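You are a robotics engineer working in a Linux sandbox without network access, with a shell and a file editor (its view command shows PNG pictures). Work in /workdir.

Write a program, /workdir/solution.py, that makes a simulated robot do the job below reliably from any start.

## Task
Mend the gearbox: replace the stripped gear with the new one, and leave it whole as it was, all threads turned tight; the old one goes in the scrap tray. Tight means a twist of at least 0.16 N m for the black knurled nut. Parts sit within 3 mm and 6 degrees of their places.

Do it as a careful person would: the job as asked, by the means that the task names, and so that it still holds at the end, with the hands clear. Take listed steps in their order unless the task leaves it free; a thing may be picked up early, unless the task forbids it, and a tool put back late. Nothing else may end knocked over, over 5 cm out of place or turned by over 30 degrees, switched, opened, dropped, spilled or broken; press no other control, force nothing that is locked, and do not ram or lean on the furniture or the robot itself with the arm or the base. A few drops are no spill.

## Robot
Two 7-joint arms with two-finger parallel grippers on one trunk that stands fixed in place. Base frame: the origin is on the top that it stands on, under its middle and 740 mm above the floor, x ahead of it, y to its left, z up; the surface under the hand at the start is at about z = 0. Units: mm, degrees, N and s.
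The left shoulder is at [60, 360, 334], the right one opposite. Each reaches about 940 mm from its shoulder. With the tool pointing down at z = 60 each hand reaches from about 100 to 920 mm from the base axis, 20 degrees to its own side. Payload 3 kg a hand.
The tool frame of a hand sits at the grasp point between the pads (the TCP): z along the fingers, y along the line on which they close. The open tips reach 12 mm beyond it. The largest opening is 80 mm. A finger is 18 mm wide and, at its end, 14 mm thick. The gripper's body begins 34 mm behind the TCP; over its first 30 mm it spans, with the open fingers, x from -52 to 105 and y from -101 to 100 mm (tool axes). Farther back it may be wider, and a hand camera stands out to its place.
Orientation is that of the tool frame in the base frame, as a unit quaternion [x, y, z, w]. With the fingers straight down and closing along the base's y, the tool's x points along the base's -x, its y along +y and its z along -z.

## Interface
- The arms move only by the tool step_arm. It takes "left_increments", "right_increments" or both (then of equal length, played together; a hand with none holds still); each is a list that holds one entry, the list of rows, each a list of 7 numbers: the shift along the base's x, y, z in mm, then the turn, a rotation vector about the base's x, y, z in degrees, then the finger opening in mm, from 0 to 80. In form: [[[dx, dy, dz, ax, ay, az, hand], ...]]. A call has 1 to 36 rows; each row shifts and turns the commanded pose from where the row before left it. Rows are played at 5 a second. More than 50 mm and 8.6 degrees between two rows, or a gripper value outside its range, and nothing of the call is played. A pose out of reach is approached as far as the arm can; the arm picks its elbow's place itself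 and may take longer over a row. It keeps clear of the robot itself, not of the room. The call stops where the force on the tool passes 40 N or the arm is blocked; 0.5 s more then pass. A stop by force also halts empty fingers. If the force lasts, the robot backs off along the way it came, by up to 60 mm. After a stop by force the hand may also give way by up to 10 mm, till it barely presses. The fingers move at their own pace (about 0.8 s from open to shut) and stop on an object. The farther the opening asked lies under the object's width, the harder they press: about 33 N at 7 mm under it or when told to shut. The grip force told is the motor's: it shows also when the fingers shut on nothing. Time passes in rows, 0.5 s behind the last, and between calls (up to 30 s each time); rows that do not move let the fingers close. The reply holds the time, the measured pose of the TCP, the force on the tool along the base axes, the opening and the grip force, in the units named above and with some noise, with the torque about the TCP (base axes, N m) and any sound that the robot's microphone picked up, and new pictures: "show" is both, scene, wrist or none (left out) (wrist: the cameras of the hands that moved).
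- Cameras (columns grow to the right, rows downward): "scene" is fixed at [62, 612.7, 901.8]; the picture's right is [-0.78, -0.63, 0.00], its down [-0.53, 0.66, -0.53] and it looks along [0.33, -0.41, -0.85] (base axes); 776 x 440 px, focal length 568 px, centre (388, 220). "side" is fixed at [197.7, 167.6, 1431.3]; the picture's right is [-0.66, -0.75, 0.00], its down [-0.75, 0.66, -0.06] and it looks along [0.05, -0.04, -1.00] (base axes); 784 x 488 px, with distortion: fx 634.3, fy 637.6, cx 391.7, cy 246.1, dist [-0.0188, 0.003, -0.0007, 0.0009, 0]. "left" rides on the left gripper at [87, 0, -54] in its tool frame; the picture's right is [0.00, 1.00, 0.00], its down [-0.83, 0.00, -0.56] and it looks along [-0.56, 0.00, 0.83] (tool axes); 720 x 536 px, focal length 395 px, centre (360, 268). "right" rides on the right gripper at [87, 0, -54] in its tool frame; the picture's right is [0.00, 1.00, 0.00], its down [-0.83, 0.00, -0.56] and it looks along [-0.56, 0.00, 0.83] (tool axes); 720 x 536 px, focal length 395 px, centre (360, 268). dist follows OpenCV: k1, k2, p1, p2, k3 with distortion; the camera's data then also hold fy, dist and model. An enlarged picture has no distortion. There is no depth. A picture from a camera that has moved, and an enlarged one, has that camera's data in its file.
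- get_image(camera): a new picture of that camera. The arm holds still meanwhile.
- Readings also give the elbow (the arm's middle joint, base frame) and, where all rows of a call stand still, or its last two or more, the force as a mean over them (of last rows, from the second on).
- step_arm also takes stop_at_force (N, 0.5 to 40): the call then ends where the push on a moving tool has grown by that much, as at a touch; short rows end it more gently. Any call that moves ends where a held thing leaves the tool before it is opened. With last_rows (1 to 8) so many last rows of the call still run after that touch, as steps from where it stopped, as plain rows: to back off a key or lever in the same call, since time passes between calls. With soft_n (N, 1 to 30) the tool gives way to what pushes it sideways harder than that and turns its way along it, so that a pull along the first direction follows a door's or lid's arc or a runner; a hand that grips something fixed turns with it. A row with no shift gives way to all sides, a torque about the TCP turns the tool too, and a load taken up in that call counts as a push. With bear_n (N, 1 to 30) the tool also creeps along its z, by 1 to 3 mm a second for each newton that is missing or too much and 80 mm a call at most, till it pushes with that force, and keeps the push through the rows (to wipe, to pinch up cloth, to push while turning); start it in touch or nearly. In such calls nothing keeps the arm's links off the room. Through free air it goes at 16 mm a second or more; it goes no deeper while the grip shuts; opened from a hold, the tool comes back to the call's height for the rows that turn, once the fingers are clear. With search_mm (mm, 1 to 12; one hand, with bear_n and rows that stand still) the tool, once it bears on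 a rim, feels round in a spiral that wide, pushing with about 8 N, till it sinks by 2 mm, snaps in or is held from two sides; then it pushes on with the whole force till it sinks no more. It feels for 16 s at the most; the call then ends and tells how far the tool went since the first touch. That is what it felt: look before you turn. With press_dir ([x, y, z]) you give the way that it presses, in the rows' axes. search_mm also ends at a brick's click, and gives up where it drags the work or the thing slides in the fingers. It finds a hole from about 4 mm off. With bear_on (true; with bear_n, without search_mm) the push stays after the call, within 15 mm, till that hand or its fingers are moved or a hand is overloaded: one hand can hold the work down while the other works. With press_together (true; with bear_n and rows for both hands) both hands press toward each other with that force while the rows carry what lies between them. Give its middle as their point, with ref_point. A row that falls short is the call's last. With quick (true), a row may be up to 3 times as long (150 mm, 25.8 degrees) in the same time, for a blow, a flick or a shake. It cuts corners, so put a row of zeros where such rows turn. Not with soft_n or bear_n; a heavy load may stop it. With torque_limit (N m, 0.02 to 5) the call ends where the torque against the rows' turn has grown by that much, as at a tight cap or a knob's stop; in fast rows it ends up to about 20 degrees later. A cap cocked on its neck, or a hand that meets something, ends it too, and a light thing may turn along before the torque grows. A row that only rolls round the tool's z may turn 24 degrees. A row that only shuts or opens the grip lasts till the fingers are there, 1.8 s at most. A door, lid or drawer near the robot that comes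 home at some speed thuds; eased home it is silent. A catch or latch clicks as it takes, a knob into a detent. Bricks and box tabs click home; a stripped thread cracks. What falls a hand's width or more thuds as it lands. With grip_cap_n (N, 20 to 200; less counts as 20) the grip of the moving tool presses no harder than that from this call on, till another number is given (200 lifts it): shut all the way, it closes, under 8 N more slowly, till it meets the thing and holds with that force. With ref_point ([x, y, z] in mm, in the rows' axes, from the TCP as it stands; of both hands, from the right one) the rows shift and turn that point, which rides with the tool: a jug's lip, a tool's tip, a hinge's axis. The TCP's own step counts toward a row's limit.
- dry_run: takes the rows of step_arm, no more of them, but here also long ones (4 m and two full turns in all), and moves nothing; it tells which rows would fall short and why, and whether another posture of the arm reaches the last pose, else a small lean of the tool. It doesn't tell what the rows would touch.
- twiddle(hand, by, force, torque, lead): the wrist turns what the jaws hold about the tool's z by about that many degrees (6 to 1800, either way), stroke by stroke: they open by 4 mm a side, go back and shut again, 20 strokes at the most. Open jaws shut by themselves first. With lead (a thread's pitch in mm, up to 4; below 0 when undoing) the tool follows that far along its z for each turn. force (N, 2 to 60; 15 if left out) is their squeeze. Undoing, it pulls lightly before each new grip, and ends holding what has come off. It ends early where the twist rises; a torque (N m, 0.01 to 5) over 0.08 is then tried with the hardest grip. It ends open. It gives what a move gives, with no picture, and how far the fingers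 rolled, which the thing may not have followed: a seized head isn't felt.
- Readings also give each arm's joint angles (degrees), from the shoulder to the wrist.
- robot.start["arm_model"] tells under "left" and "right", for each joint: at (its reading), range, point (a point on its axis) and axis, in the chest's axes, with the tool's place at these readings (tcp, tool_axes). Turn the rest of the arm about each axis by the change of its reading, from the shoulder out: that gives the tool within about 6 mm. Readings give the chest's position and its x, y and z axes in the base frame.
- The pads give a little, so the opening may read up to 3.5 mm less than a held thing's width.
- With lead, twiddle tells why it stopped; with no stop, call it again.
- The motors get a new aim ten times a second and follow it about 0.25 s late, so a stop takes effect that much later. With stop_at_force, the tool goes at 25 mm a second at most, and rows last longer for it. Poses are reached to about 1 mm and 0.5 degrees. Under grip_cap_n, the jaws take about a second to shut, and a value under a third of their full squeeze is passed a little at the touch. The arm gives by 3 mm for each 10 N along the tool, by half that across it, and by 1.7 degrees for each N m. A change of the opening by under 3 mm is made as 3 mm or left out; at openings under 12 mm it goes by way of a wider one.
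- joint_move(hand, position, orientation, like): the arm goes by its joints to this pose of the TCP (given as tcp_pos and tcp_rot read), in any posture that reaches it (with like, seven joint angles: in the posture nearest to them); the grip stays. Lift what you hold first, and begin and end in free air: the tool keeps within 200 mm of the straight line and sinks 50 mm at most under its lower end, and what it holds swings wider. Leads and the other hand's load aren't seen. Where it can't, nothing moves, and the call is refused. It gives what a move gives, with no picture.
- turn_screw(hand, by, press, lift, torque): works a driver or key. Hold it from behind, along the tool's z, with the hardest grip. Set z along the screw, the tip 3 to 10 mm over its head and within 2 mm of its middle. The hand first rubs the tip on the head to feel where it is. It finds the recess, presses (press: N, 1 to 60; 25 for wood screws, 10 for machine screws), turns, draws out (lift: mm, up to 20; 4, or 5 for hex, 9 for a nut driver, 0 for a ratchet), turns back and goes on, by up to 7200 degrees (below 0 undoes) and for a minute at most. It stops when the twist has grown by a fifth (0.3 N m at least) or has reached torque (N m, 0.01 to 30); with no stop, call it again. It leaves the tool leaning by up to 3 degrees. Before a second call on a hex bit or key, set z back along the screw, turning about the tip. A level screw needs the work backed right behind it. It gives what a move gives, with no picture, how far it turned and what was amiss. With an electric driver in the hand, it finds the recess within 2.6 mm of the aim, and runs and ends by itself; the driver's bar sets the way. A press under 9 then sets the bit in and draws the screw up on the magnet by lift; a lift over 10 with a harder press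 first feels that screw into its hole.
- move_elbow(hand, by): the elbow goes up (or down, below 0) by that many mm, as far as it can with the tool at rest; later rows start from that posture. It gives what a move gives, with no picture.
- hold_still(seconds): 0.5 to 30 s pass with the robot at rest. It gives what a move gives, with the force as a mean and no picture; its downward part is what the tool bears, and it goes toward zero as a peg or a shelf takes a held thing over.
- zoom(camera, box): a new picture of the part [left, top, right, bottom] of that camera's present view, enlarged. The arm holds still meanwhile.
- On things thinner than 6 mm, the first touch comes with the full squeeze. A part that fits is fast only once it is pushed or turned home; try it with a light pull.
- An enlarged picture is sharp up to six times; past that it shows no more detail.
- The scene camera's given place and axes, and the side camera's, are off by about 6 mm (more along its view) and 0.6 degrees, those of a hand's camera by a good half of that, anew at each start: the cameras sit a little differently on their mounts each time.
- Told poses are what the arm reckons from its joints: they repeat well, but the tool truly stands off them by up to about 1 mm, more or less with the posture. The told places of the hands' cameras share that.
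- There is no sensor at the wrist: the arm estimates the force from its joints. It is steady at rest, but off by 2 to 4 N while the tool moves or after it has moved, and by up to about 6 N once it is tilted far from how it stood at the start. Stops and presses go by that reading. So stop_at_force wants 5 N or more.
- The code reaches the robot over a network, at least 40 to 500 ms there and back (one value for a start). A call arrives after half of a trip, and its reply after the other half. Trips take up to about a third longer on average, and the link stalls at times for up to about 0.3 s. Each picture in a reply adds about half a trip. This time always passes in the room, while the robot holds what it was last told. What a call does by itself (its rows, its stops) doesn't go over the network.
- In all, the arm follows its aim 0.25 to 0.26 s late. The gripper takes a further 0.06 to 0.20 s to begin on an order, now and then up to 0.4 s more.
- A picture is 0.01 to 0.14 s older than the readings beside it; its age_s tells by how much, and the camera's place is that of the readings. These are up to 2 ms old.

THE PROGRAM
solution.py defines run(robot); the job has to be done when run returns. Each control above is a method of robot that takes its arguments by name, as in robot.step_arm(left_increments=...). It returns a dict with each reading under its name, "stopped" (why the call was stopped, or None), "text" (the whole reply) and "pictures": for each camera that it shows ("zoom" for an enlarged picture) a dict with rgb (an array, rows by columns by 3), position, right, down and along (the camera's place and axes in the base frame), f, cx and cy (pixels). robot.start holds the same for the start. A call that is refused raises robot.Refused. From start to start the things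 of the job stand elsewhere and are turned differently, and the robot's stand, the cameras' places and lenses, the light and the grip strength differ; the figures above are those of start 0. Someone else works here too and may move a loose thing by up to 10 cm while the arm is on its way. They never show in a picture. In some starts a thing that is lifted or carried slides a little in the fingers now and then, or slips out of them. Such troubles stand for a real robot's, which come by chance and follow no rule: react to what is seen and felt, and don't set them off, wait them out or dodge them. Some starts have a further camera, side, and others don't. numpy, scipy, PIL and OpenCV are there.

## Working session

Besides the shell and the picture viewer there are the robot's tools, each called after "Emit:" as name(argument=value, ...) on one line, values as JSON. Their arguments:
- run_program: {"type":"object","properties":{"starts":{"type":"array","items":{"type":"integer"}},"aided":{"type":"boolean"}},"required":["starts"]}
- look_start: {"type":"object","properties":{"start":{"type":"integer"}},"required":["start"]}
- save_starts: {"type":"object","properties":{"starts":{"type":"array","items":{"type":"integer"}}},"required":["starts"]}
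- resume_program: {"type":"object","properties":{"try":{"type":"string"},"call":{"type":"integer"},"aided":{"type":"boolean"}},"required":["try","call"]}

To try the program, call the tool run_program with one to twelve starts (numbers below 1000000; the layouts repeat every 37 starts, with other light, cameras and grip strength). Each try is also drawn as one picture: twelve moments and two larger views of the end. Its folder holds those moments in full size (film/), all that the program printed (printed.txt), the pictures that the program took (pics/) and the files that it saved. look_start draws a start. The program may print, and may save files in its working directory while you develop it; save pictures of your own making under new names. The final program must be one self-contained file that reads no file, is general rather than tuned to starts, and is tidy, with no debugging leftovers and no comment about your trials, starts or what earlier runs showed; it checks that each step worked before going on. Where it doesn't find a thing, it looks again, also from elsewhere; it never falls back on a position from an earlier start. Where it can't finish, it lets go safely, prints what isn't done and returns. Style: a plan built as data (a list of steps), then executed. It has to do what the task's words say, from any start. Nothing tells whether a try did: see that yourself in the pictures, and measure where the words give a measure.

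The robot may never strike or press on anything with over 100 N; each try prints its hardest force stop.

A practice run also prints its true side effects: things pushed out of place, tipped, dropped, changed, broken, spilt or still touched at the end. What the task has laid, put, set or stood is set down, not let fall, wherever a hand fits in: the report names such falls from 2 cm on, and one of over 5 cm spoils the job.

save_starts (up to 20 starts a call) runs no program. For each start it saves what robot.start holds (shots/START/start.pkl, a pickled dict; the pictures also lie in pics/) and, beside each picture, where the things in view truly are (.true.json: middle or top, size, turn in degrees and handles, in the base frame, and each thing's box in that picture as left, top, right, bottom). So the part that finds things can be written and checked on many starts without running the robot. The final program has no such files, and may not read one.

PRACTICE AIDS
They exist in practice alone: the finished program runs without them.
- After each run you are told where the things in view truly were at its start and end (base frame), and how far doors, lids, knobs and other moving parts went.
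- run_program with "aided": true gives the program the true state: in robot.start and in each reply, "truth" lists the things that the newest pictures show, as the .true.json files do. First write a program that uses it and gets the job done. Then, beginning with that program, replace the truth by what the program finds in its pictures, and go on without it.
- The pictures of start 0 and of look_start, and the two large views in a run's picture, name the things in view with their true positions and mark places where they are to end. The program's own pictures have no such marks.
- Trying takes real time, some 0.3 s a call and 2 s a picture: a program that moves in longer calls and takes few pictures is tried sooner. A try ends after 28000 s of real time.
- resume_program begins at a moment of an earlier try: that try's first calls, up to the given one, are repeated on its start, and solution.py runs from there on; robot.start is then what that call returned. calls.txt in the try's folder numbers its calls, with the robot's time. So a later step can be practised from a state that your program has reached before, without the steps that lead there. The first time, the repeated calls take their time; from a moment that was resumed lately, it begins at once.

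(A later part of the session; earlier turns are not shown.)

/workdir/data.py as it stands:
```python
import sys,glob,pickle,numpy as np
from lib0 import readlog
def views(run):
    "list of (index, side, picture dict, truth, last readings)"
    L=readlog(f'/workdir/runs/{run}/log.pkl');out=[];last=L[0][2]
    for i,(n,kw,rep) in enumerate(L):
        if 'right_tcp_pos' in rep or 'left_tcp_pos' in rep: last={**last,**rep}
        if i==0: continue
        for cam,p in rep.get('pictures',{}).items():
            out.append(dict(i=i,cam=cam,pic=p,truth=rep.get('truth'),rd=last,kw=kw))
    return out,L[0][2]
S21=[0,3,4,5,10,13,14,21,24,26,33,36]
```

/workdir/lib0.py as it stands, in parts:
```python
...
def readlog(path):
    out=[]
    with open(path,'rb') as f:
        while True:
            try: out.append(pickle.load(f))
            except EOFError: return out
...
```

```bash
cd /workdir && sed -n 420,740p p2_job.py; cat dev.py
```

```text
        """Lifts the held part off its pin; tells whether it came."""
        arm, start = self.arm, self.arm.pose[:3]
        clear = part.pin_top + 4 - self.held[2]
        if arm.move(raised(start, clear), step=2.5, touch=9.0):
            arm.move(start, step=2.5, touch=12.0)
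            return False
        del self.mounted[part]
        return True

    def take(self, part):
        """Ends with the part in a hand, at travelling height."""
        if self.load is part:
            return
        if part in self.mounted:
            self.look_at_gearbox()
            yaw = self.heading() + part.shape.hold_phase
            self.close_on(part, seat_of(part, self.gearbox, self.mounted[part]), Grasp(self.worker, yaw, 0.0))
            if not self.draw_off(part):
                self.release()
                raise Trouble(f"the {part.name} doesn't come off")
        else:
            grasp = self.find(part)
            self.failed_grasps.append(grasp)
            self.close_on(part, self.loose[part], grasp)
            self.failed_grasps.clear()
            del self.loose[part]
        self.arm.rise(TRAVEL_Z)

    def release(self):
        """Opens the hand a little and returns where it left its load."""
        arm, part = self.arm, self.load
        pose, self.load = compose(arm.pose, self.held), None
        arm.grip(NUT_LOOSE if part.shape is NUT else Grasp(arm, arm.pose[3], arm.pitch).hold(part).width + 8)
        return pose

    def strain(self, part, spots, grasp):
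        """How awkward it is to hold the part at these spots: without limit where it can't be done."""
        arm, room = grasp.arm, self.clearance(part, spots, grasp)
        cost = 4 * np.maximum(25 - room, 0) + 8 * np.maximum(14 - room, 0) + arm.stretch(spots, grasp.yaw, grasp.pitch)
        return np.where(arm.reaches(spots, grasp.yaw, grasp.pitch) & (room > 6), cost, np.inf)

    def best_spot(self, part, source, giver, twist, taker, kept_free):
        """The cost, place and yaw for leaving a part that sits in the hand of `giver` with that twist."""
        shape, yaws = part.shape, self.board[3] + np.arange(0, 360, 15.0)
        spots = placed(level_grid(BOARD_TOP * UP, (43, 15), 8.0).reshape(-1, 3), self.board)
        lying = [Block(self.tray[:3], self.tray[3], TRAY_HALF), Block(self.gearbox[:3], self.gearbox[3], PLATE_HALF)]
        lying += [Block(pose[:3], pose[3], other.shape.half) for other, pose in self.loose.items()] + kept_free
        taking = np.array([self.strain(part, spots, Grasp(taker, yaw, 0.0)) for yaw in yaws])
        best = np.inf, None, None
        for yaw in yaws:
            body = Block(spots, yaw if part is COVER else self.board[3], shape.half)
            gap = np.min([body.gap(block) for block in lying], axis=0)
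            corners = [spots + turned([x * shape.half[0], y * shape.half[1], 0], body.yaw) for x in (-1, 1) for y in (-1, 1)]
            inset = -np.max([self.board_gap(corner) for corner in corners], axis=0)
            proper = np.abs(self.seat_twist(part, np.r_[0, 0, 0, yaw + twist], yaws)) < 20
            cost = self.strain(part, spots, Grasp(giver.arm, yaw, giver.pitch)) + taking[proper].min(axis=0)
            cost += 4 * np.maximum(35 - gap, 0) + 4 * np.maximum(25 - inset, 0) + 0.15 * apart(spots, self.gearbox)
            cost += 0.2 * np.abs(giver.arm.unwrapped(yaw, spots) - giver.yaw) + 0.2 * apart(spots, source)
            cost[(gap < 15) | (inset < 3)] = np.inf
            if cost.min() < best[0]:
                best = cost.min(), spots[np.argmin(cost)], yaw
        return best

    def free_spot(self, taker):
        """Where and with which yaw the hand can leave its load for `taker`, sparing the room that the cover needs."""
        arm, part, spared = self.arm, self.load, []
        if COVER in self.mounted:
            _, foot, yaw = self.best_spot(COVER, self.gearbox, Grasp(self.worker, self.heading(), 0.0),
                                          self.gearbox[3] - self.heading(), self.worker, self.bad_spots)
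            spared = [] if foot is None else [Block(foot, yaw, COVER_HALF)]
        for kept_free in self.bad_spots + spared, self.bad_spots:
            _, foot, yaw = self.best_spot(part, arm.pose, Grasp(arm, arm.pose[3], arm.pitch), self.held[3], taker, kept_free)
            if foot is not None:
                return foot, yaw
        raise Trouble(f"there is no room for the {part.name}")

    def set_down(self, foot, yaw):
        """Lowers the load till it stands there, lets go and draws back."""
        arm, part = self.arm, self.load
        goal = foot - turned(self.held[:3], yaw)
        self.go_over(raised(goal, TRAVEL_Z), yaw, arm.pitch)
        early = arm.move(goal + 9 * UP, step=5.0, touch=11.0)
        if early or not arm.move(goal - 5 * UP, step=1.5, touch=7.0) or arm.pose[2] - goal[2] > 7:
            self.bad_spots.append(Block(foot, yaw, part.shape.half))
            raise Trouble(f"the {part.name} found no firm stand")
        arm.lift(0.6)
        pose = self.release()
        self.loose[part] = np.r_[raised(pose, foot[2]), pose[3]]
        arm.rise(TRAVEL_Z)

    def take_upright(self, part, taker):
        """Ends with the part upright in that arm's hand, if need be by way of a free spot on the board."""
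        for _ in range(3):
            self.take(part)
            proper = abs(self.seat_twist(part, self.held, 0.0)) < 20
            if self.arm is taker and taker.pitch == 0 and proper:
                return
            self.set_down(*self.free_spot(taker))
        raise Trouble(f"the {part.name} can't be taken upright")

    # -- the steps

    def bring_within_reach(self, part):
        """Moves a part that the worker can't take upright where it lies."""
        grasp = self.choose_grasp(part) if self.load is None else None
        if grasp is None or grasp.arm is not self.worker or grasp.pitch:
            self.take(part)
            self.set_down(*self.free_spot(self.worker))

    def put_aside(self, part):
        self.take(part)
        self.set_down(*self.free_spot(self.worker))

    def tray_spot(self, part, arm):
        """The best room, place and yaw with which that arm can set the part into the tray."""
        options = [(-np.inf, None, None)]
        for yaw in self.tray[3] + np.arange(0, 360, 7.5):
            spots = placed(level_grid(TRAY_FLOOR * UP, (5, 5), 4.0).reshape(-1, 3), self.tray)
            room = np.minimum(self.clearance(part, spots, Grasp(arm, yaw, 0.0)), 9.0)
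            room = np.where(arm.reaches(spots, yaw), room - apart(spots, self.tray) / 10, -np.inf)
            room -= abs(arm.unwrapped(yaw, self.tray) - arm.easiest_yaw(self.tray)) / 100
            options.append((room.max(), spots[np.argmax(room)], yaw))
        return max(options, key=lambda option: option[0])

    def discard(self, part):
        """Sets the part down in the tray, with the other arm if the worker has no room there."""
        arm = self.worker if self.tray_spot(part, self.worker)[0] > 1 else self.other(self.worker)
        self.take_upright(part, arm)
        for _ in range(4):
            room, foot, yaw = self.tray_spot(part, arm)
            if room < -3:
                raise Trouble("the hand has no room at the tray")
            self.go_over(raised(foot, TRAVEL_Z), yaw)
            pose = self.sight_tray(arm.look(), self.tray, 130)
            if pose is None:
                arm.lift(130)
                pose = self.sight_tray(arm.look(), self.tray, 200)
            if pose is None:
                break
            moved, self.tray = apart(pose, self.tray), pose
            if moved < 20:
                self.set_down(*self.tray_spot(part, arm)[1:])
                return
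        raise Trouble("the tray isn't in sight")

    def fit(self, part):
        """Lowers the part over its pin till it sits, feeling for the pin and for the gaps between the teeth."""
        self.take_upright(part, self.worker)
        arm, seen = self.worker, self.see_load(self.look_at_gearbox())
        if apart(seen, self.held_seen) > SLIDE:
            self.set_down(*self.free_spot(arm))
            raise Trouble(f"the {part.name} slid in the fingers")
        rise = THREAD_LENGTH if part.shape is NUT else 0.0
        seat = seat_of(part, self.gearbox, rise)
        twist = self.held[3] if part is COVER else seen[3]
        yaw = self.heading() + wrap(seat[3] - twist - self.heading(), part.shape.period)
        goal = seat[:3] - turned(self.held[:3], yaw)
        above = goal + (part.pin_top + 2.5 - seat[2]) * UP
        shifts = [turned([radius, 0, 0], yaw + angle) for radius, angles in FEELING for angle in angles]
        twists = [0.0, 4.0, -4.0, 8.0, 2.0, -2.0]
        arm.move(raised(goal, arm.pose[2]), yaw)
        if arm.move(above + 3 * UP, step=5.0, touch=11.0):
            raise Trouble(f"something is in the way of the {part.name}")
        arm.move(above, yaw)
        while True:
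            arm.lift(goal[2] - 4 - arm.pose[2], step=1.5, touch=9.0)
            short = arm.pose[2] - goal[2]
            if short < part.shape.play:
                break
            on_teeth = part.shape in (STEP_GEAR, OUTPUT_GEAR) and short < 12
            (twists if on_teeth else shifts).pop(0)
            if not (shifts and twists):
                raise Trouble(f"the {part.name} doesn't go on")
            if on_teeth:
                arm.lift(2.5)
                arm.move(arm.pose[:3], yaw + twists[0])
            else:
                arm.lift(above[2] + 1.5 - arm.pose[2], step=3.0)
                arm.move(above + shifts[0], yaw + twists[0])
        arm.lift(0.6)
        self.release()
        self.mounted[part] = rise
        arm.rise(TRAVEL_Z)

    def grip_nut(self, nut, way):
        """Grips a nut on its stud for a half turn that way, the fingers clear of the hub at both ends."""
        self.look_at_gearbox()
        pose = seat_of(nut, self.gearbox, np.clip(self.mounted[nut], 0, THREAD_LENGTH))
        yaws = pose[3] + NUT.hold_phase + np.arange(-720, 720, NUT.period)
        yaw = min(yaws[np.abs(wrap(yaws - pose[3], 180)) < 46],
                  key=lambda start: abs(start + 90 * way - self.worker.easiest_yaw(pose)))
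        self.close_on(nut, pose, Grasp(self.worker, yaw, 0.0))
        return yaw

    def turn_nut(self, nut, by, speed=22.5, **limit):
        """Turns the held nut, following its thread. Tells whether the limit ended the turn, and where the axis is."""
        arm, before = self.arm, self.arm.pose
        ended = arm.play(arm.rows(by / 360 * THREAD_PITCH * UP, by, turn_step=speed), **limit)
        self.mounted[nut] += (arm.pose[3] - before[3]) / 360 * THREAD_PITCH
        return ended, (before[:3] + arm.pose[:3]) / 2

    def regrip_nut(self, nut, axis, yaw):
        """Lets go of the nut, swings the fingers back above the hub and grips it again."""
        arm = self.arm
        goal = raised(axis, nut.seat_z + np.clip(self.mounted[nut], 0, THREAD_LENGTH) + NUT.hold.height)
        arm.opening = NUT_LOOSE
        rows = arm.rows() + arm.rows((HUB_TOP + FINGER_TIP + 3 - arm.pose[2]) * UP)
        arm.opening = NUT.hold.opening - 2
        arm.play(rows + arm.rows() + arm.rows(turn=yaw - arm.pose[3], turn_step=23.0))
        arm.move(goal, yaw, step=5.0)
        arm.grip(0)
        if abs(arm.width - NUT.hold.width) > 3:
            raise Trouble(f"the fingers missed the {nut.name}")

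    def unscrew(self, nut):
        """Turns the nut till it is free and lifts it off."""
        if nut not in self.mounted:
            return
        yaw = self.grip_nut(nut, 1)
        while self.mounted[nut] < 2 * THREAD_LENGTH:
            _, axis = self.turn_nut(nut, 180.0)
            if self.mounted[nut] > THREAD_LENGTH + 0.6 and self.draw_off(nut):
                self.arm.rise(TRAVEL_Z)
                return
            self.regrip_nut(nut, axis, yaw)
        raise Trouble(f"the {nut.name} doesn't come off")

    def tighten(self, nut):
        """Runs the nut down till it resists twice in a row, then gives it a last firm twist."""
        yaw, resisted = self.grip_nut(nut, -1), False
        while self.mounted[nut] > -2.5:
            speed = 22.5 if self.mounted[nut] > 1.3 else 6.0 if resisted else 12.0
            ended, axis = self.turn_nut(nut, -180.0, speed, torque_limit=TIGHTENING_TORQUE)
            if ended and resisted and yaw - self.arm.pose[3] < 45:
                self.turn_nut(nut, -12.0, 4.0)
                self.release()
                self.mounted[nut] = 0.0
                self.check_height(nut)
                return
            resisted = ended
            self.regrip_nut(nut, axis, yaw)
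        raise Trouble(f"the {nut.name} doesn't get tight")

    def check_height(self, part):
        """Feels with shut fingers whether the part's top is as low as it should be."""
        arm = self.arm
        top = seat_of(part, self.gearbox)[:3] + (part.shape.height + FINGER_TIP) * UP
        arm.rise(top[2] + 12)
        arm.grip(0)
        touched = arm.move(top - 4 * UP, step=1.5, touch=8.0)
        high = arm.pose[2] - top[2]
        arm.rise(TRAVEL_Z)
        if not touched or high > 2.0:
            raise Trouble(f"the {part.name} doesn't sit right")

    def inspect(self):
        self.look_at_gearbox()

    # -- when a step fails

    def recover(self):
        """Settles what the hand still holds and brings it clear."""
        arm, part = self.arm, self.load
        if part in self.mounted:
            self.release()
        elif part and arm.width < Grasp(arm, arm.pose[3], arm.pitch).hold(part).width - 3:
            where = self.release()
            arm.rise(TRAVEL_Z)
            self.loose[part] = self.scan(part, [])
        arm.rise(TRAVEL_Z)

    def attempt(self, action, *parts):
        for left in reversed(range(TRIES)):
            try:
                return getattr(self, action)(*parts)
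            except Trouble:
                if not left:
                    raise
                self.recover()

    def withdraw(self):
        """Sets down what is still held and takes both hands away."""
        self.recover()
        if self.load:
            self.set_down(*self.free_spot(self.arm))
        self.arm.rest()


PLAN = [
    ("survey",),
    ("bring_within_reach", NEW_GEAR),
    ("unscrew", OUTPUT_NUT), ("put_aside", OUTPUT_NUT),
    ("unscrew", MOTOR_NUT), ("put_aside", MOTOR_NUT),
    ("put_aside", COVER), ("put_aside", YELLOW_GEAR), ("put_aside", GREEN_GEAR),
    ("discard", OLD_GEAR),
    ("fit", NEW_GEAR), ("fit", GREEN_GEAR), ("fit", YELLOW_GEAR), ("fit", COVER),
    ("fit", MOTOR_NUT), ("tighten", MOTOR_NUT),
    ("fit", OUTPUT_NUT), ("tighten", OUTPUT_NUT),
    ("inspect",),
]


def describe(step):
    return " ".join([step[0].replace("_", " ")] + [f"the {part.name}" for part in step[1:]])


def run(robot):
    job = Job(robot)
    for number, step in enumerate(PLAN):
        try:
            job.attempt(*step)
        except (Trouble, robot.Refused) as trouble:
            print(f"Stopped: {trouble}. Not done: {'; '.join(map(describe, PLAN[number:]))}.")
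            break
    else:
        print("The gearbox is mended and the stripped gear is in the tray.")
    try:
        job.withdraw()
    except (Trouble, robot.Refused) as trouble:
        print(f"The hands aren't clear: {trouble}.")
# development wrapper: logs every reply (log.pkl) and traces the program (trace.txt)
import sys,time,functools,traceback,pickle
sys.path.insert(0,'/workdir')
import numpy as np
from lib0 import Log,extra
np.set_printoptions(precision=1,suppress=True,linewidth=200)
class TLog(Log):
    def __init__(s,robot):
        super().__init__(robot);s.t=robot.start['t'];s.tr=open('trace.txt','w');s.depth=0;s.truth=None
    def say(s,*a): print('%4d %6.1f'%(s.n,s.t),' '*s.depth,*a,file=s.tr,flush=True)
    def __getattr__(s,name):
        def call(**kw):
            try: rep=getattr(s.r,name)(**kw)
            except s.Refused as e: s.say('REFUSED',name,kw.get('position'),e);raise
            s.n+=1;pickle.dump((name,kw,rep),s.f);s.f.flush();s.t=rep.get('t',s.t)
            if rep.get('truth'): s.truth=rep['truth']
            if name!='get_image':
                h=kw.get('hand') or ('left' if 'left_increments' in kw else 'right')
                rows=kw.get(h+'_increments');d=np.sum(rows[0],0)[[0,1,2,5]] if rows else ''
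                lim={k:v for k,v in kw.items() if k in('stop_at_force','torque_limit','bear_n')}
                s.say('.',h[0],name[:4],d,*lim.values(),'p',rep[h+'_tcp_pos'],'F',rep[h+'_ft_force'],'Mz',rep[h+'_moment'][2],'op',rep[h+'_opening'],
                      np.array(rep[h+'_joint angles']).round().astype(int) if name=='joint_move' else '',(rep['stopped'] or '')[-60:],extra(rep)[:200])
            return rep
        return call
def show(v,core):
    if isinstance(v,core.Part): return v.name
    if isinstance(v,core.Arm): return v.side
    if isinstance(v,core.Grasp): return '<%s y%.0f p%.0f>'%(v.arm.side,v.yaw,v.pitch)
    if isinstance(v,(tuple,list)): return '('+', '.join(show(x,core) for x in v)+')'
    if isinstance(v,np.ndarray): return str(v) if v.size<12 else '..'
    if isinstance(v,float): return '%.2f'%v
    if isinstance(v,(int,str,bool,np.bool_)) or v is None: return str(v)
    return '..'
QUIET={'on_board','board_gap','obstacles','clearance','stud_reach','heading','other','use','open_ground','seat_twist','strain','best_spot','go_over','attempt','tray_spot'}
def instrument(core,robot):
    L=TLog(robot)
    def wrapf(f,name,method):
        @functools.wraps(f)
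        def g(*a,**k):
            args=' '.join(show(x,core) for x in a[1:] if show(x,core)!='..')
            if method: L.say(name,args)
            L.depth+=1
            try: r=f(*a,**k)
            except core.Trouble as e:
                if not getattr(e,'told',0): L.say('TROUBLE in',name,':',e);e.told=1;print('%d t%.0f %s: %s'%(L.n,L.t,name,str(e)[:70]))
                raise
            finally: L.depth-=1
            if r is not None or not method: L.say(name,'' if method else args,'->',show(r,core))
            return r
        return g
    for n,f in list(vars(core.Job).items()):
        if callable(f) and not n.startswith('_') and n not in QUIET and not isinstance(f,staticmethod): setattr(core.Job,n,wrapf(f,n,True))
    for n in('sight_gearbox','fit_mount','glimpse','sight','sight_held'): setattr(core,n,wrapf(getattr(core,n),n,False))
    return L
def main(robot,entry=None):
    import core,shutil
    shutil.copy('/workdir/core.py','core_used.txt')
    L=instrument(core,robot);t=time.time()
    try: (entry or core.run)(L)
    except Exception: L.say(traceback.format_exc());print(traceback.format_exc()[-600:])
    print('real %.0f s'%(time.time()-t))
```

```bash
cd /workdir; ls runs | tail -30; ls runs/024_start29; cat t13.py
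```

```text
015_start1
016_start1
017_start1
018_start1
019_start1
020_start1
020_start4
020_start6
021_start0
021_start10
021_start13
021_start14
021_start21
021_start24
021_start26
021_start3
021_start33
021_start36
021_start4
021_start5
022_start1
023_start1
023_start13
023_start17
024_start1
024_start13
024_start17
024_start29
024_start4
024_start9
calls.txt
core_used.txt
film
film.png
log.pkl
pics
printed.txt
solution.py
trace.txt
# in-hand sightings of a run: program's numbers against the truth
import sys,re
from data import *
from core import *
np.set_printoptions(precision=1,suppress=True,linewidth=200)
NAME={'new gear':'new gear','green gear':'green gear','yellow gear':'yellow output gear','cover':'clear gear cover','stripped gear':'stripped gear'}
def held(run):
    L=readlog(f'runs/{run}/log.pkl');out=[];side='right';mount={}
    for l in open(f'runs/{run}/trace.txt'):
        m=re.search(r'measure_camera (\w+)',l)
        if m: cs=m[1]
        m=re.search(r'fit_mount.*-> \(\[(.*?)\]',l)
        if m: mount[cs]=np.array(m[1].split(),float)
        m=re.search(r'^\s*(\d+) +\S+ ( *)sight_held (.*?) \[(.*?)\] -> \((.*?), \[(.*?)\]',l)
        if m:
            n=int(m[1]);rep=L[n][2];side=L[n][1]['camera'];k=n
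            while side+'_tcp_pos' not in L[k][2]: k-=1
            rd=L[k][2];c=Rotation.from_quat(rd[side+'_tcp_rot']).apply([0,1,0]);P=np.r_[rd[side+'_tcp_pos'],np.degrees(np.arctan2(-c[0],c[1]))]
            ts=[t for t in rep['truth'] if t['name']==NAME.get(m[3],'black knurled nut')]
            t=min(ts,key=lambda t:apart(t['centre'],P)) if ts else None
            out.append(dict(n=n,name=m[3],near=np.array(m[4].split(),float),score=float(m[5]),got=np.array(m[6].split(),float),P=P,t=t,pic=rep['pictures'][side],mount=mount[side],op=rd[side+'_opening']))
    return out
if __name__=='__main__':
  for run in sys.argv[1:]:
    print(run)
    for h in held(run):
        if h['n']<230: continue
        t=h['t'];T=relative(h['P'],np.r_[t['centre'][:2],t['foot_top_z'][0],t['yaw']]) if t else np.zeros(4)
        print(' ',h['n'],h['name'][:9].ljust(9),'z%3d'%h['P'][2],'held',relative(h['P'],h['near'])[[0,2]],'seen %.2f'%h['score'],relative(h['P'],h['got'])[:2],'%.1f'%wrap(h['got'][3]-h['near'][3]),'true',T[:3],'tilt',t and t['tilt'],'op',h['op'])
```

```bash
cd /workdir && grep -n "tighten\|TROUBLE" runs/024_start29/trace.txt | cut -c1-160; echo; awk '$1>=480' runs/024_start29/trace.txt | grep -v "turn_nut\|regrip" | tail -150 | cut -c1-190
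```

```text
503: 288  691.6   TROUBLE in fit : the new gear doesn't go on
527: 297  714.7   TROUBLE in fit : the new gear slid in the fingers
570: 315  761.7   TROUBLE in fit : the new gear slid in the fingers
676: 368  882.0      TROUBLE in close_on : the fingers missed the yellow gear
789: 421  998.0     TROUBLE in take : stopped in row 6 (right hand): the held thing left the tool; the commanded pose is now the measured one
842: 445 1062.0   TROUBLE in fit : the nut at the motor's end slid in the fingers
883: 464 1102.5  tighten nut at the motor's end
963: 508 1193.3    TROUBLE in check_height : the nut at the motor's end doesn't sit right
965: 508 1193.3  tighten nut at the motor's end
1077: 567 1331.8  tighten nut at the output end

 544 1285.9   check_height nut at the motor's end
 545 1287.2    . r step [ 0.   0.  24.5  0. ] p [352.1, 109.6, 164.3] F [1.7, -0.7, -0.9] Mz -0.17 op 30.1   
 546 1289.1    . r step [0. 0. 0. 0.] p [352.1, 109.6, 164.1] F [1.7, -0.7, -0.9] Mz -0.17 op 0.0   
 547 1291.8    . r step [ -1.2   0.9 -16.1   0. ] 8.0 p [351.3, 110.4, 153.8] F [2.6, -1.0, 1.8] Mz -0.02 op 0.0  ose now lies on the row's line, as far along as the tool got 
 548 1293.4    . r step [ 0.   0.  31.2  0. ] p [351.3, 110.1, 185.0] F [1.6, -1.5, -0.6] Mz -0.38 op 0.0   
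 548 1293.4  fit nut at the output end
 548 1293.4   take_upright nut at the output end right
 548 1293.4    take nut at the output end
 548 1293.4     find nut at the output end
 548 1293.4      choose_grasp nut at the output end
 548 1293.4      choose_grasp  -> <right y90 p0>
 549 1295.0      . r step [ 0.  0. 30.  0.] p [351.4, 110.7, 215.7] F [1.3, -0.2, -2.1] Mz -0.26 op 0.0   
 550 1297.6      . r join  p [405.8, -130.3, 214.7] F [1.1, 2.1, 0.6] Mz -0.04 op 0.0 [ 36 -12  -2 152   0  40 -56]  
 551 1299.2      . r step [ -0.2  -0.  -49.7   0.2] p [405.5, -130.5, 164.8] F [0.9, -2.0, 1.0] Mz -0.32 op 0.0   
 552 1299.2      glimpse nut at the output end [ 405.6 -130.3   12.   371.3] 14 -> (0.63, [ 407.6 -132.3   12.     0. ])
 552 1299.2      sight nut at the output end [ 407.6 -132.3   12.     0. ] -> (0.55, [ 405.8 -129.4   12.    13.8])
 552 1299.2      choose_grasp nut at the output end <right y90 p0>
 552 1299.2      choose_grasp  -> <right y93 p0>
 552 1299.2     find  -> <right y93 p0>
 552 1299.2     close_on nut at the output end [ 405.8 -129.4   12.    13.8] <right y93 p0>
 553 1301.4      . r step [0.3 1.1 0.  2.5] p [405.4, -129.5, 165.1] F [0.3, -2.9, 1.2] Mz -0.32 op 39.9   
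 554 1307.4      . r step [   0.4    0.1 -117.1    0. ] 11.0 p [405.9, -128.9, 47.6] F [1.2, -1.3, 0.1] Mz -0.08 op 39.9   
 555 1310.6      . r step [ -0.1  -0.5 -19.6  -0.2] 8.0 p [405.7, -129.7, 28.2] F [1.5, -1.9, 1.6] Mz -0.02 op 39.9   
 556 1312.4      . r step [0. 0. 0. 0.] p [405.7, -129.8, 28.2] F [1.6, -1.8, 1.7] Mz -0.04 op 25.5   
 557 1312.4      see_load 
 557 1312.4       sight_held nut at the output end [ 405.7 -129.4   12.    13.8] -> (0.66, [ 405.6 -129.1   12.    17.9])
 557 1312.4      see_load  -> [  0.7   0.1 -16.2 -75.1]
 558 1315.5     . r step [  0.    0.  156.8   0. ] p [405.3, -130.5, 184.0] F [1.9, -0.8, -1.6] Mz -0.17 op 25.5   
 558 1315.5   look_at_gearbox 
 559 1317.9    . r step [-96.1 120.    1.  -22. ] p [309.3, -10.2, 185.6] F [1.4, -1.6, 0.7] Mz -0.28 op 25.5   
 560 1317.9    sight_gearbox [323.9  32.    0.  251. ] 8 3 -> [324.6  32.2   0.  250.8]
 560 1317.9   look_at_gearbox  -> ..
 560 1317.9   see_load 
 560 1317.9    sight_held nut at the output end [309.4  -9.8 169.4  -8.3] -> (0.66, [309.8  -8.7 169.4  -7.1])
 560 1317.9   see_load  -> [  1.6   0.  -16.2 -77.9]
 561 1320.5   . r step [-12.2 -36.3   0.  -12.1] p [297.9, -46.8, 185.5] F [1.5, 1.4, 0.3] Mz -0.2 op 25.5   
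 562 1323.2   . r step [ -0.8   0.3 -30.8   0. ] 11.0 p [296.5, -47.1, 154.7] F [0.1, -1.6, 3.2] Mz 0.12 op 25.5   
 563 1324.6   . r step [ 0.6  0.6 -3.  -0.1] p [297.7, -46.3, 152.4] F [-0.2, -2.0, 2.8] Mz -0.06 op 25.5   
 564 1327.1   . r step [ 0.   0.  -9.9  0. ] 9.0 p [297.3, -46.8, 145.8] F [0.2, -1.6, 3.2] Mz -0.07 op 25.5  ose now lies on the row's line, as far along as the tool got 
 565 1328.5   . r step [0.  0.  0.6 0. ] p [297.2, -46.8, 145.8] F [0.6, -0.7, -0.6] Mz -0.07 op 25.5   
 565 1328.5   release 
 566 1330.2    . r step [0. 0. 0. 0.] p [297.4, -46.7, 146.3] F [0.7, -1.3, 1.8] Mz -0.28 op 29.7   
 566 1330.2   release  -> [297.4 -46.5 129.6 -20.4]
 567 1331.8   . r step [ 0.   0.  38.7  0. ] p [296.9, -46.6, 185.0] F [1.6, -0.6, 0.3] Mz -0.28 op 29.7   
 567 1331.8  tighten nut at the output end
 567 1331.8   grip_nut nut at the output end -1
 567 1331.8    look_at_gearbox 
 568 1333.3     . r step [ 0.  0. 30.  0.] p [297.0, -46.8, 215.2] F [0.9, -1.7, -1.4] Mz -0.29 op 29.7   
 569 1334.8     . r join  p [309.9, -10.2, 214.7] F [0.2, -3.0, 1.5] Mz -0.13 op 29.7 [ 53 -10   2 149   1  41 -17]  
 570 1336.3     . r step [ -0.1  -0.1 -29.7   0.2] p [309.1, -10.7, 185.2] F [1.8, -0.3, 0.2] Mz -0.3 op 29.7   
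 571 1336.3     sight_gearbox [324.6  32.2   0.  250.8] 8 3 -> [324.3  32.1   0.  250.7]
 571 1336.3    look_at_gearbox  -> ..
 571 1336.3    close_on nut at the output end [296.8 -46.2 130.3 250.7] <right y210 p0>
 572 1341.8     . r step [-12.3 -35.5  -0.2 139. ] p [297.5, -46.5, 185.6] F [1.6, 1.7, 0.5] Mz -0.17 op 39.5   
 573 1343.8     . r step [ -0.7   0.3 -19.3   0. ] 11.0 p [296.3, -46.2, 165.7] F [1.5, -1.4, 1.6] Mz -0.23 op 39.5   
 574 1347.0     . r step [  0.5  -0.  -19.4  -0.2] 8.0 p [297.2, -46.0, 147.2] F [2.1, -1.9, 1.8] Mz -0.11 op 39.5   
 575 1348.8     . r step [0. 0. 0. 0.] p [297.4, -46.1, 147.3] F [3.3, -2.8, 1.7] Mz -0.18 op 25.5   
 576 1348.8     see_load 
 576 1348.8      sight_held nut at the output end [296.9 -46.4 130.3 250.7] -> (0.74, [296.3 -45.9 130.3 254.4])
 576 1348.8     see_load  -> [  0.8  -0.7 -17.   44.5]
 576 1348.8   grip_nut  -> 209.68
 577 1351.8    . r step [   0.     0.    -0.5 -180. ] 0.2 p [296.6, -48.0, 146.9] F [3.0, -2.4, 1.6] Mz -0.16 op 25.5  the amount asked; the commanded pose is now the measured one 
 578 1355.3    . r step [  0.    0.    2.1 117.7] p [296.6, -48.1, 148.6] F [0.9, -2.0, 0.6] Mz -0.23 op 37.4   
 579 1356.7    . r step [ 0.4  1.1 -2.6  0. ] p [297.2, -47.2, 146.5] F [-0.1, -2.2, 1.0] Mz -0.16 op 37.4   
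 580 1358.4    . r step [0. 0. 0. 0.] p [297.1, -47.0, 146.6] F [-0.2, -1.0, 0.9] Mz -0.17 op 25.5   
 581 1360.1    . r step [   0.     0.    -0.5 -180. ] 0.2 p [297.1, -47.4, 146.4] F [1.8, -0.6, 3.0] Mz -0.26 op 25.5  the amount asked; the commanded pose is now the measured one 
 582 1363.2    . r step [ 0.   0.   2.6 47.6] p [297.0, -47.2, 148.7] F [2.1, -0.7, -2.4] Mz -0.21 op 37.4   
 583 1364.5    . r step [ 0.1  0.  -2.9  0.6] p [296.9, -47.4, 146.6] F [1.6, 0.0, -1.7] Mz -0.11 op 37.4   
 584 1366.1    . r step [0. 0. 0. 0.] p [296.8, -47.1, 146.6] F [0.4, 1.4, -1.7] Mz -0.06 op 26.2   
 585 1368.9    . r step [   0.     0.    -0.5 -180. ] 0.2 p [296.7, -47.1, 146.1] F [-3.8, -2.9, 4.7] Mz 0.06 op 26.2   
 586 1373.2    . r step [  0.    0.    2.9 180.2] p [297.0, -46.5, 148.8] F [1.8, -3.0, 0.7] Mz -0.42 op 38.1   
 587 1374.6    . r step [-0.2 -0.6 -3.5 -0.2] p [297.3, -47.8, 144.8] F [1.1, -1.3, 1.4] Mz -0.15 op 38.1   
 588 1376.4    . r step [0. 0. 0. 0.] p [297.0, -47.1, 144.7] F [0.1, 0.2, 0.6] Mz -0.18 op 26.2   
 589 1380.1    . r step [   0.     0.    -0.5 -180. ] 0.2 p [296.7, -47.3, 144.3] F [-1.3, 2.5, 0.5] Mz -0.1 op 26.2   
 590 1383.7    . r step [  0.    0.    4.7 180.1] p [296.8, -47.2, 149.0] F [1.5, -0.6, 0.4] Mz -0.34 op 38.1   
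 591 1385.0    . r step [ 0.1  0.  -4.2 -0.1] p [297.0, -48.4, 144.4] F [1.3, 0.7, 1.2] Mz -0.34 op 38.1   
 592 1386.6    . r step [0. 0. 0. 0.] p [296.5, -47.5, 144.8] F [0.7, 2.8, 0.5] Mz -0.35 op 26.2   
 593 1388.1    . r step [   0.     0.    -0.5 -180. ] 0.2 p [296.5, -47.4, 144.7] F [0.8, -0.6, 1.9] Mz -0.24 op 26.2  the amount asked; the commanded pose is now the measured one 
 594 1390.2    . r step [0.  0.  4.3 8.1] p [296.4, -47.4, 149.0] F [-0.7, -1.9, -1.0] Mz -0.25 op 38.1   
 595 1391.7    . r step [ 0.1 -0.1 -4.2  0. ] p [296.3, -47.5, 144.8] F [0.3, -2.1, 1.0] Mz 0.02 op 38.1   
 596 1393.5    . r step [0. 0. 0. 0.] p [296.3, -47.5, 144.9] F [0.3, -2.0, 1.0] Mz 0.05 op 25.5   
 597 1396.2    . r step [   0.     0.    -0.5 -180. ] 0.2 p [297.4, -47.1, 144.2] F [3.3, 0.9, 1.3] Mz 0.04 op 25.5   
 598 1400.6    . r step [  0.    0.    4.8 180.5] p [296.7, -47.1, 148.7] F [1.2, 0.1, -0.9] Mz -0.27 op 37.8   
 599 1402.1    . r step [ 0.2 -0.2 -4.4 -0.5] p [296.8, -47.8, 144.4] F [1.5, -1.5, 0.4] Mz -0.29 op 37.8   
 600 1403.7    . r step [0. 0. 0. 0.] p [296.7, -47.6, 144.4] F [0.7, 0.2, 0.4] Mz -0.24 op 25.5   
 601 1405.5    . r step [   0.     0.    -0.5 -180. ] 0.2 p [296.8, -46.9, 144.2] F [2.2, -0.1, 1.6] Mz -0.01 op 25.5  the amount asked; the commanded pose is now the measured one 
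 602 1408.3    . r step [ 0.   0.   4.8 65.6] p [296.8, -47.1, 148.8] F [2.2, -0.4, -1.3] Mz -0.02 op 38.5   
 603 1409.7    . r step [-0.1 -0.1 -4.7 -0.2] p [296.8, -47.2, 144.3] F [1.9, -1.4, 1.4] Mz -0.01 op 38.5   
 604 1411.4    . r step [0. 0. 0. 0.] p [296.9, -47.4, 144.3] F [2.3, -2.3, 1.5] Mz -0.05 op 25.5   
 605 1414.3    . r step [   0.     0.    -0.5 -180. ] 0.2 p [297.2, -47.2, 143.8] F [5.2, 0.2, 2.7] Mz -0.14 op 25.5   
 606 1418.3    . r step [  0.    0.    5.2 180.6] p [296.7, -46.9, 149.0] F [-0.2, 0.2, 1.0] Mz -0.3 op 37.4   
 607 1419.9    . r step [ 0.3 -0.4 -5.4 -0.7] p [296.8, -47.5, 143.2] F [0.7, -0.1, 2.7] Mz -0.07 op 37.4   
 608 1421.6    . r step [0. 0. 0. 0.] p [296.8, -47.5, 143.3] F [0.4, 0.6, 2.4] Mz -0.07 op 25.5   
 609 1424.5    . r step [   0.     0.    -0.5 -180. ] 0.2 p [297.3, -47.2, 142.9] F [2.8, -0.9, 3.3] Mz -0.04 op 25.5   
 610 1428.4    . r step [  0.    0.    6.1 180.2] p [297.0, -48.1, 149.0] F [2.6, -0.3, 1.7] Mz -0.24 op 37.4   
 611 1430.0    . r step [ 0.1  0.8 -5.9  0.1] p [297.1, -47.2, 142.4] F [2.3, -0.9, 1.5] Mz -0.12 op 37.4   
 612 1431.8    . r step [0. 0. 0. 0.] p [297.1, -47.2, 142.6] F [2.6, -1.3, 2.1] Mz -0.16 op 25.5   
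 613 1435.0    . r step [   0.     0.    -0.5 -180. ] 0.2 p [297.0, -47.3, 142.1] F [4.1, -4.1, 3.6] Mz -0.02 op 25.5   
 614 1439.2    . r step [  0.    0.    6.9 180.1] p [297.5, -46.9, 148.7] F [-0.6, -2.5, 1.0] Mz -0.3 op 37.8   
 615 1440.8    . r step [-0.4 -0.4 -6.1 -0.5] p [296.7, -47.2, 142.3] F [1.2, -1.6, 2.0] Mz -0.18 op 37.8   
 616 1442.5    . r step [0. 0. 0. 0.] p [296.9, -47.5, 142.5] F [2.2, -3.0, 1.9] Mz -0.19 op 25.5   
 617 1443.8    . r step [   0.     0.    -0.5 -180. ] 0.2 p [296.8, -47.4, 142.4] F [1.8, -1.1, 0.8] Mz 0.2 op 25.5  the amount asked; the commanded pose is now the measured one 
 618 1446.3    . r step [ 0.   0.   6.6 10.3] p [296.7, -47.2, 149.1] F [1.7, -0.5, 0.0] Mz -0.35 op 37.4   
 619 1447.8    . r step [ 0.2 -0.2 -6.5  0.1] p [296.4, -47.5, 143.1] F [1.8, -0.7, 2.2] Mz -0.06 op 37.4   
 620 1449.5    . r step [0. 0. 0. 0.] p [296.4, -47.5, 143.2] F [2.2, -1.2, 2.1] Mz -0.04 op 26.2   
 621 1452.3    . r step [   0.     0.    -0.5 -180. ] 0.2 p [297.3, -47.1, 142.7] F [-0.2, -2.3, 4.9] Mz -0.23 op 26.2   
 622 1455.9    . r step [  0.    0.    6.3 180.1] p [297.3, -47.0, 148.4] F [0.6, -0.2, 0.9] Mz -0.34 op 38.1   
 623 1457.5    . r step [-0.4 -0.3 -6.3  0. ] p [296.2, -47.6, 142.4] F [-0.4, -0.4, 1.4] Mz -0.06 op 38.1   
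 624 1459.0    . r step [0. 0. 0. 0.] p [296.3, -47.7, 142.5] F [0.1, -0.7, 1.3] Mz -0.07 op 26.2   
 625 1462.0    . r step [   0.     0.    -0.5 -180. ] 0.2 p [297.6, -47.0, 142.0] F [2.4, 2.9, 1.9] Mz -0.05 op 26.2   
 626 1465.9    . r step [  0.    0.    7.  180.4] p [296.9, -47.6, 148.1] F [0.6, -1.3, 1.2] Mz -0.32 op 38.1   
 627 1467.8    . r step [ 0.1  0.2 -6.5 -0.3] p [296.5, -47.6, 142.4] F [1.8, -1.8, 1.1] Mz -0.12 op 38.1   
 628 1469.5    . r step [0. 0. 0. 0.] p [296.5, -47.5, 142.3] F [1.4, -1.2, 0.9] Mz -0.14 op 26.2   
 629 1473.1    . r step [   0.     0.    -0.5 -180. ] 0.2 p [297.1, -47.2, 141.9] F [4.0, -1.5, 2.9] Mz -0.12 op 26.2   
 630 1477.1    . r step [  0.    0.    7.1 180.1] p [296.6, -47.0, 148.1] F [0.8, -0.4, 1.6] Mz -0.32 op 38.1   
 631 1478.7    . r step [ 0.2 -0.4 -7.  -0.2] p [296.5, -47.8, 141.3] F [0.9, -0.2, 4.7] Mz -0.23 op 38.1   
 632 1480.2    . r step [0. 0. 0. 0.] p [296.4, -47.5, 141.4] F [0.5, 0.4, 4.8] Mz -0.28 op 26.2   
 633 1481.7    . r step [   0.     0.    -0.5 -180. ] 0.2 p [296.4, -47.4, 141.3] F [1.2, 0.0, 1.7] Mz -0.09 op 26.2  the amount asked; the commanded pose is now the measured one 
 634 1484.1    . r step [ 0.   0.   7.7 13.7] p [296.4, -47.6, 148.9] F [0.9, -0.3, -0.4] Mz -0.3 op 38.1   
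 635 1485.7    . r step [ 0.   0.1 -7.8 -0.1] p [296.3, -47.3, 141.3] F [0.7, -0.9, 1.4] Mz -0.1 op 38.1   
 636 1487.4    . r step [0. 0. 0. 0.] p [296.4, -47.4, 141.3] F [1.2, -0.9, 1.3] Mz -0.07 op 25.5   
 637 1494.9    . r step [   0.     0.    -0.5 -180. ] 0.2 p [297.2, -47.1, 140.8] F [5.8, 1.4, 1.4] Mz -0.17 op 25.5   
 638 1499.2    . r step [  0.    0.    8.2 180. ] p [296.8, -47.0, 149.8] F [0.5, -1.0, 0.7] Mz -0.04 op 37.4   
 639 1500.9    . r step [-0.  -0.2 -9.2  0.1] p [296.6, -47.3, 140.3] F [0.5, -1.1, 2.3] Mz -0.01 op 37.4   
 640 1502.8    . r step [0. 0. 0. 0.] p [296.7, -47.6, 140.3] F [0.4, -2.8, 2.5] Mz -0.01 op 25.5   
 641 1506.6    . r step [   0.     0.    -0.5 -180. ] 0.2 p [296.6, -47.8, 139.8] F [2.8, 0.8, 1.5] Mz -0.27 op 25.5  the amount asked; the commanded pose is now the measured one 
 642 1510.9    . r step [  0.    0.    9.2 152.7] p [296.7, -47.1, 149.0] F [1.4, 0.2, -0.2] Mz -0.29 op 37.4   
 643 1512.6    . r step [-0.1 -0.6 -8.9 -0.5] p [296.8, -47.7, 140.3] F [0.2, 0.0, 1.7] Mz -0.18 op 37.4   
 644 1514.3    . r step [0. 0. 0. 0.] p [296.7, -48.3, 140.3] F [-0.2, -0.5, 1.5] Mz -0.18 op 25.5   
 645 1515.5    . r step [   0.     0.    -0.5 -180. ] 0.2 p [296.9, -48.5, 140.3] F [1.4, -2.3, 3.3] Mz -0.52 op 25.5  the amount asked; the commanded pose is now the measured one 
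 646 1517.3    . r step [  0.   0.  -0. -12.] p [296.7, -49.3, 140.4] F [1.3, -6.7, 2.7] Mz 0.17 op 26.2   
 646 1517.3   release 
 647 1519.7    . r step [0. 0. 0. 0.] p [296.4, -49.8, 140.4] F [1.2, -2.2, 1.7] Mz -0.04 op 30.1   
 647 1519.7   release  -> [296.2 -49.5 123.4 238. ]
 647 1519.7   check_height nut at the output end
 648 1521.2    . r step [ 0.   0.  23.6  0. ] p [296.5, -48.5, 164.2] F [1.9, -0.1, -0.1] Mz -0.24 op 30.1   
 649 1523.1    . r step [0. 0. 0. 0.] p [296.7, -48.6, 164.1] F [1.6, 0.1, -0.1] Mz -0.25 op 0.0   
 650 1526.3    . r step [  0.1   2.4 -16.1   0. ] 8.0 p [296.7, -47.2, 152.0] F [0.0, -1.1, 0.6] Mz -0.22 op 0.0  ose now lies on the row's line, as far along as the tool got 
 651 1527.9    . r step [ 0.  0. 33.  0.] p [296.8, -47.5, 184.7] F [-0.1, -2.2, -1.5] Mz -0.36 op 0.0   
 651 1527.9  inspect 
 651 1527.9   look_at_gearbox 
 652 1529.5    . r step [ 0.   0.  30.3  0. ] p [296.3, -46.6, 215.3] F [0.7, -2.2, -1.9] Mz -0.41 op 0.0   
 653 1533.7    . r join  p [309.2, -10.5, 214.9] F [1.1, -2.7, 0.3] Mz -0.25 op 0.0 [ 50 -10   5 149   1  41 -17]  
 654 1535.2    . r step [  0.2   0.1 -29.9   0.1] p [309.3, -10.2, 184.8] F [0.3, 0.5, 1.8] Mz 0.02 op 0.0   
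 655 1535.2    sight_gearbox [324.3  32.1   0.  250.7] 8 3 -> [322.1  28.5   0.  250.3]
 655 1535.2   look_at_gearbox  -> ..
 655 1535.2  withdraw 
 655 1535.2   recover 
 656 1537.6   . r step [ 0.   0.  30.2  0. ] p [309.1, -10.1, 215.1] F [1.3, -0.1, -2.8] Mz -0.32 op 0.0   
 657 1540.8   . r join  p [399.6, -470.7, 560.1] F [1.6, -1.0, -1.0] Mz -0.25 op 0.0 [-18 -33   0 117   0  96 -18]  
```

```bash
cd /workdir && cat data.py | head -40; cat > t15.py <<'E'
from data import *
import glob
for run in sorted(glob.glob('runs/02[0-4]_start*')):
    try: L=readlog(run+'/log.pkl')
    except Exception as e: continue
    g=[max(r[2].get('right_gripper_force',0),r[2].get('left_gripper_force',0)) for r in L]
    g=np.array([x for x in g if x>10])
    if len(g): print(run,len(g),np.percentile(g,[5,50,95]).round(1))
E
python3 t15.py
```

```text
import sys,glob,pickle,numpy as np
from lib0 import readlog
def views(run):
    "list of (index, side, picture dict, truth, last readings)"
    L=readlog(f'/workdir/runs/{run}/log.pkl');out=[];last=L[0][2]
    for i,(n,kw,rep) in enumerate(L):
        if 'right_tcp_pos' in rep or 'left_tcp_pos' in rep: last={**last,**rep}
        if i==0: continue
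        for cam,p in rep.get('pictures',{}).items():
            out.append(dict(i=i,cam=cam,pic=p,truth=rep.get('truth'),rd=last,kw=kw))
    return out,L[0][2]
S21=[0,3,4,5,10,13,14,21,24,26,33,36]
runs/020_start1 12 [28.6 29.  29.6]
runs/020_start4 12 [32.7 33.  33.4]
runs/020_start6 12 [34.8 35.  35.5]
runs/023_start1 15 [28.6 28.9 29.2]
runs/023_start13 57 [40.6 41.1 41.5]
runs/023_start17 63 [36.5 37.  37.5]
runs/024_start1 203 [27.8 28.9 29.4]
runs/024_start13 245 [32.1 40.9 41.5]
runs/024_start17 282 [35.9 37.  37.5]
runs/024_start29 298 [21.1 26.9 27.5]
runs/024_start4 287 [32.  33.  33.4]
runs/024_start9 269 [22.7 26.9 27.5]
```

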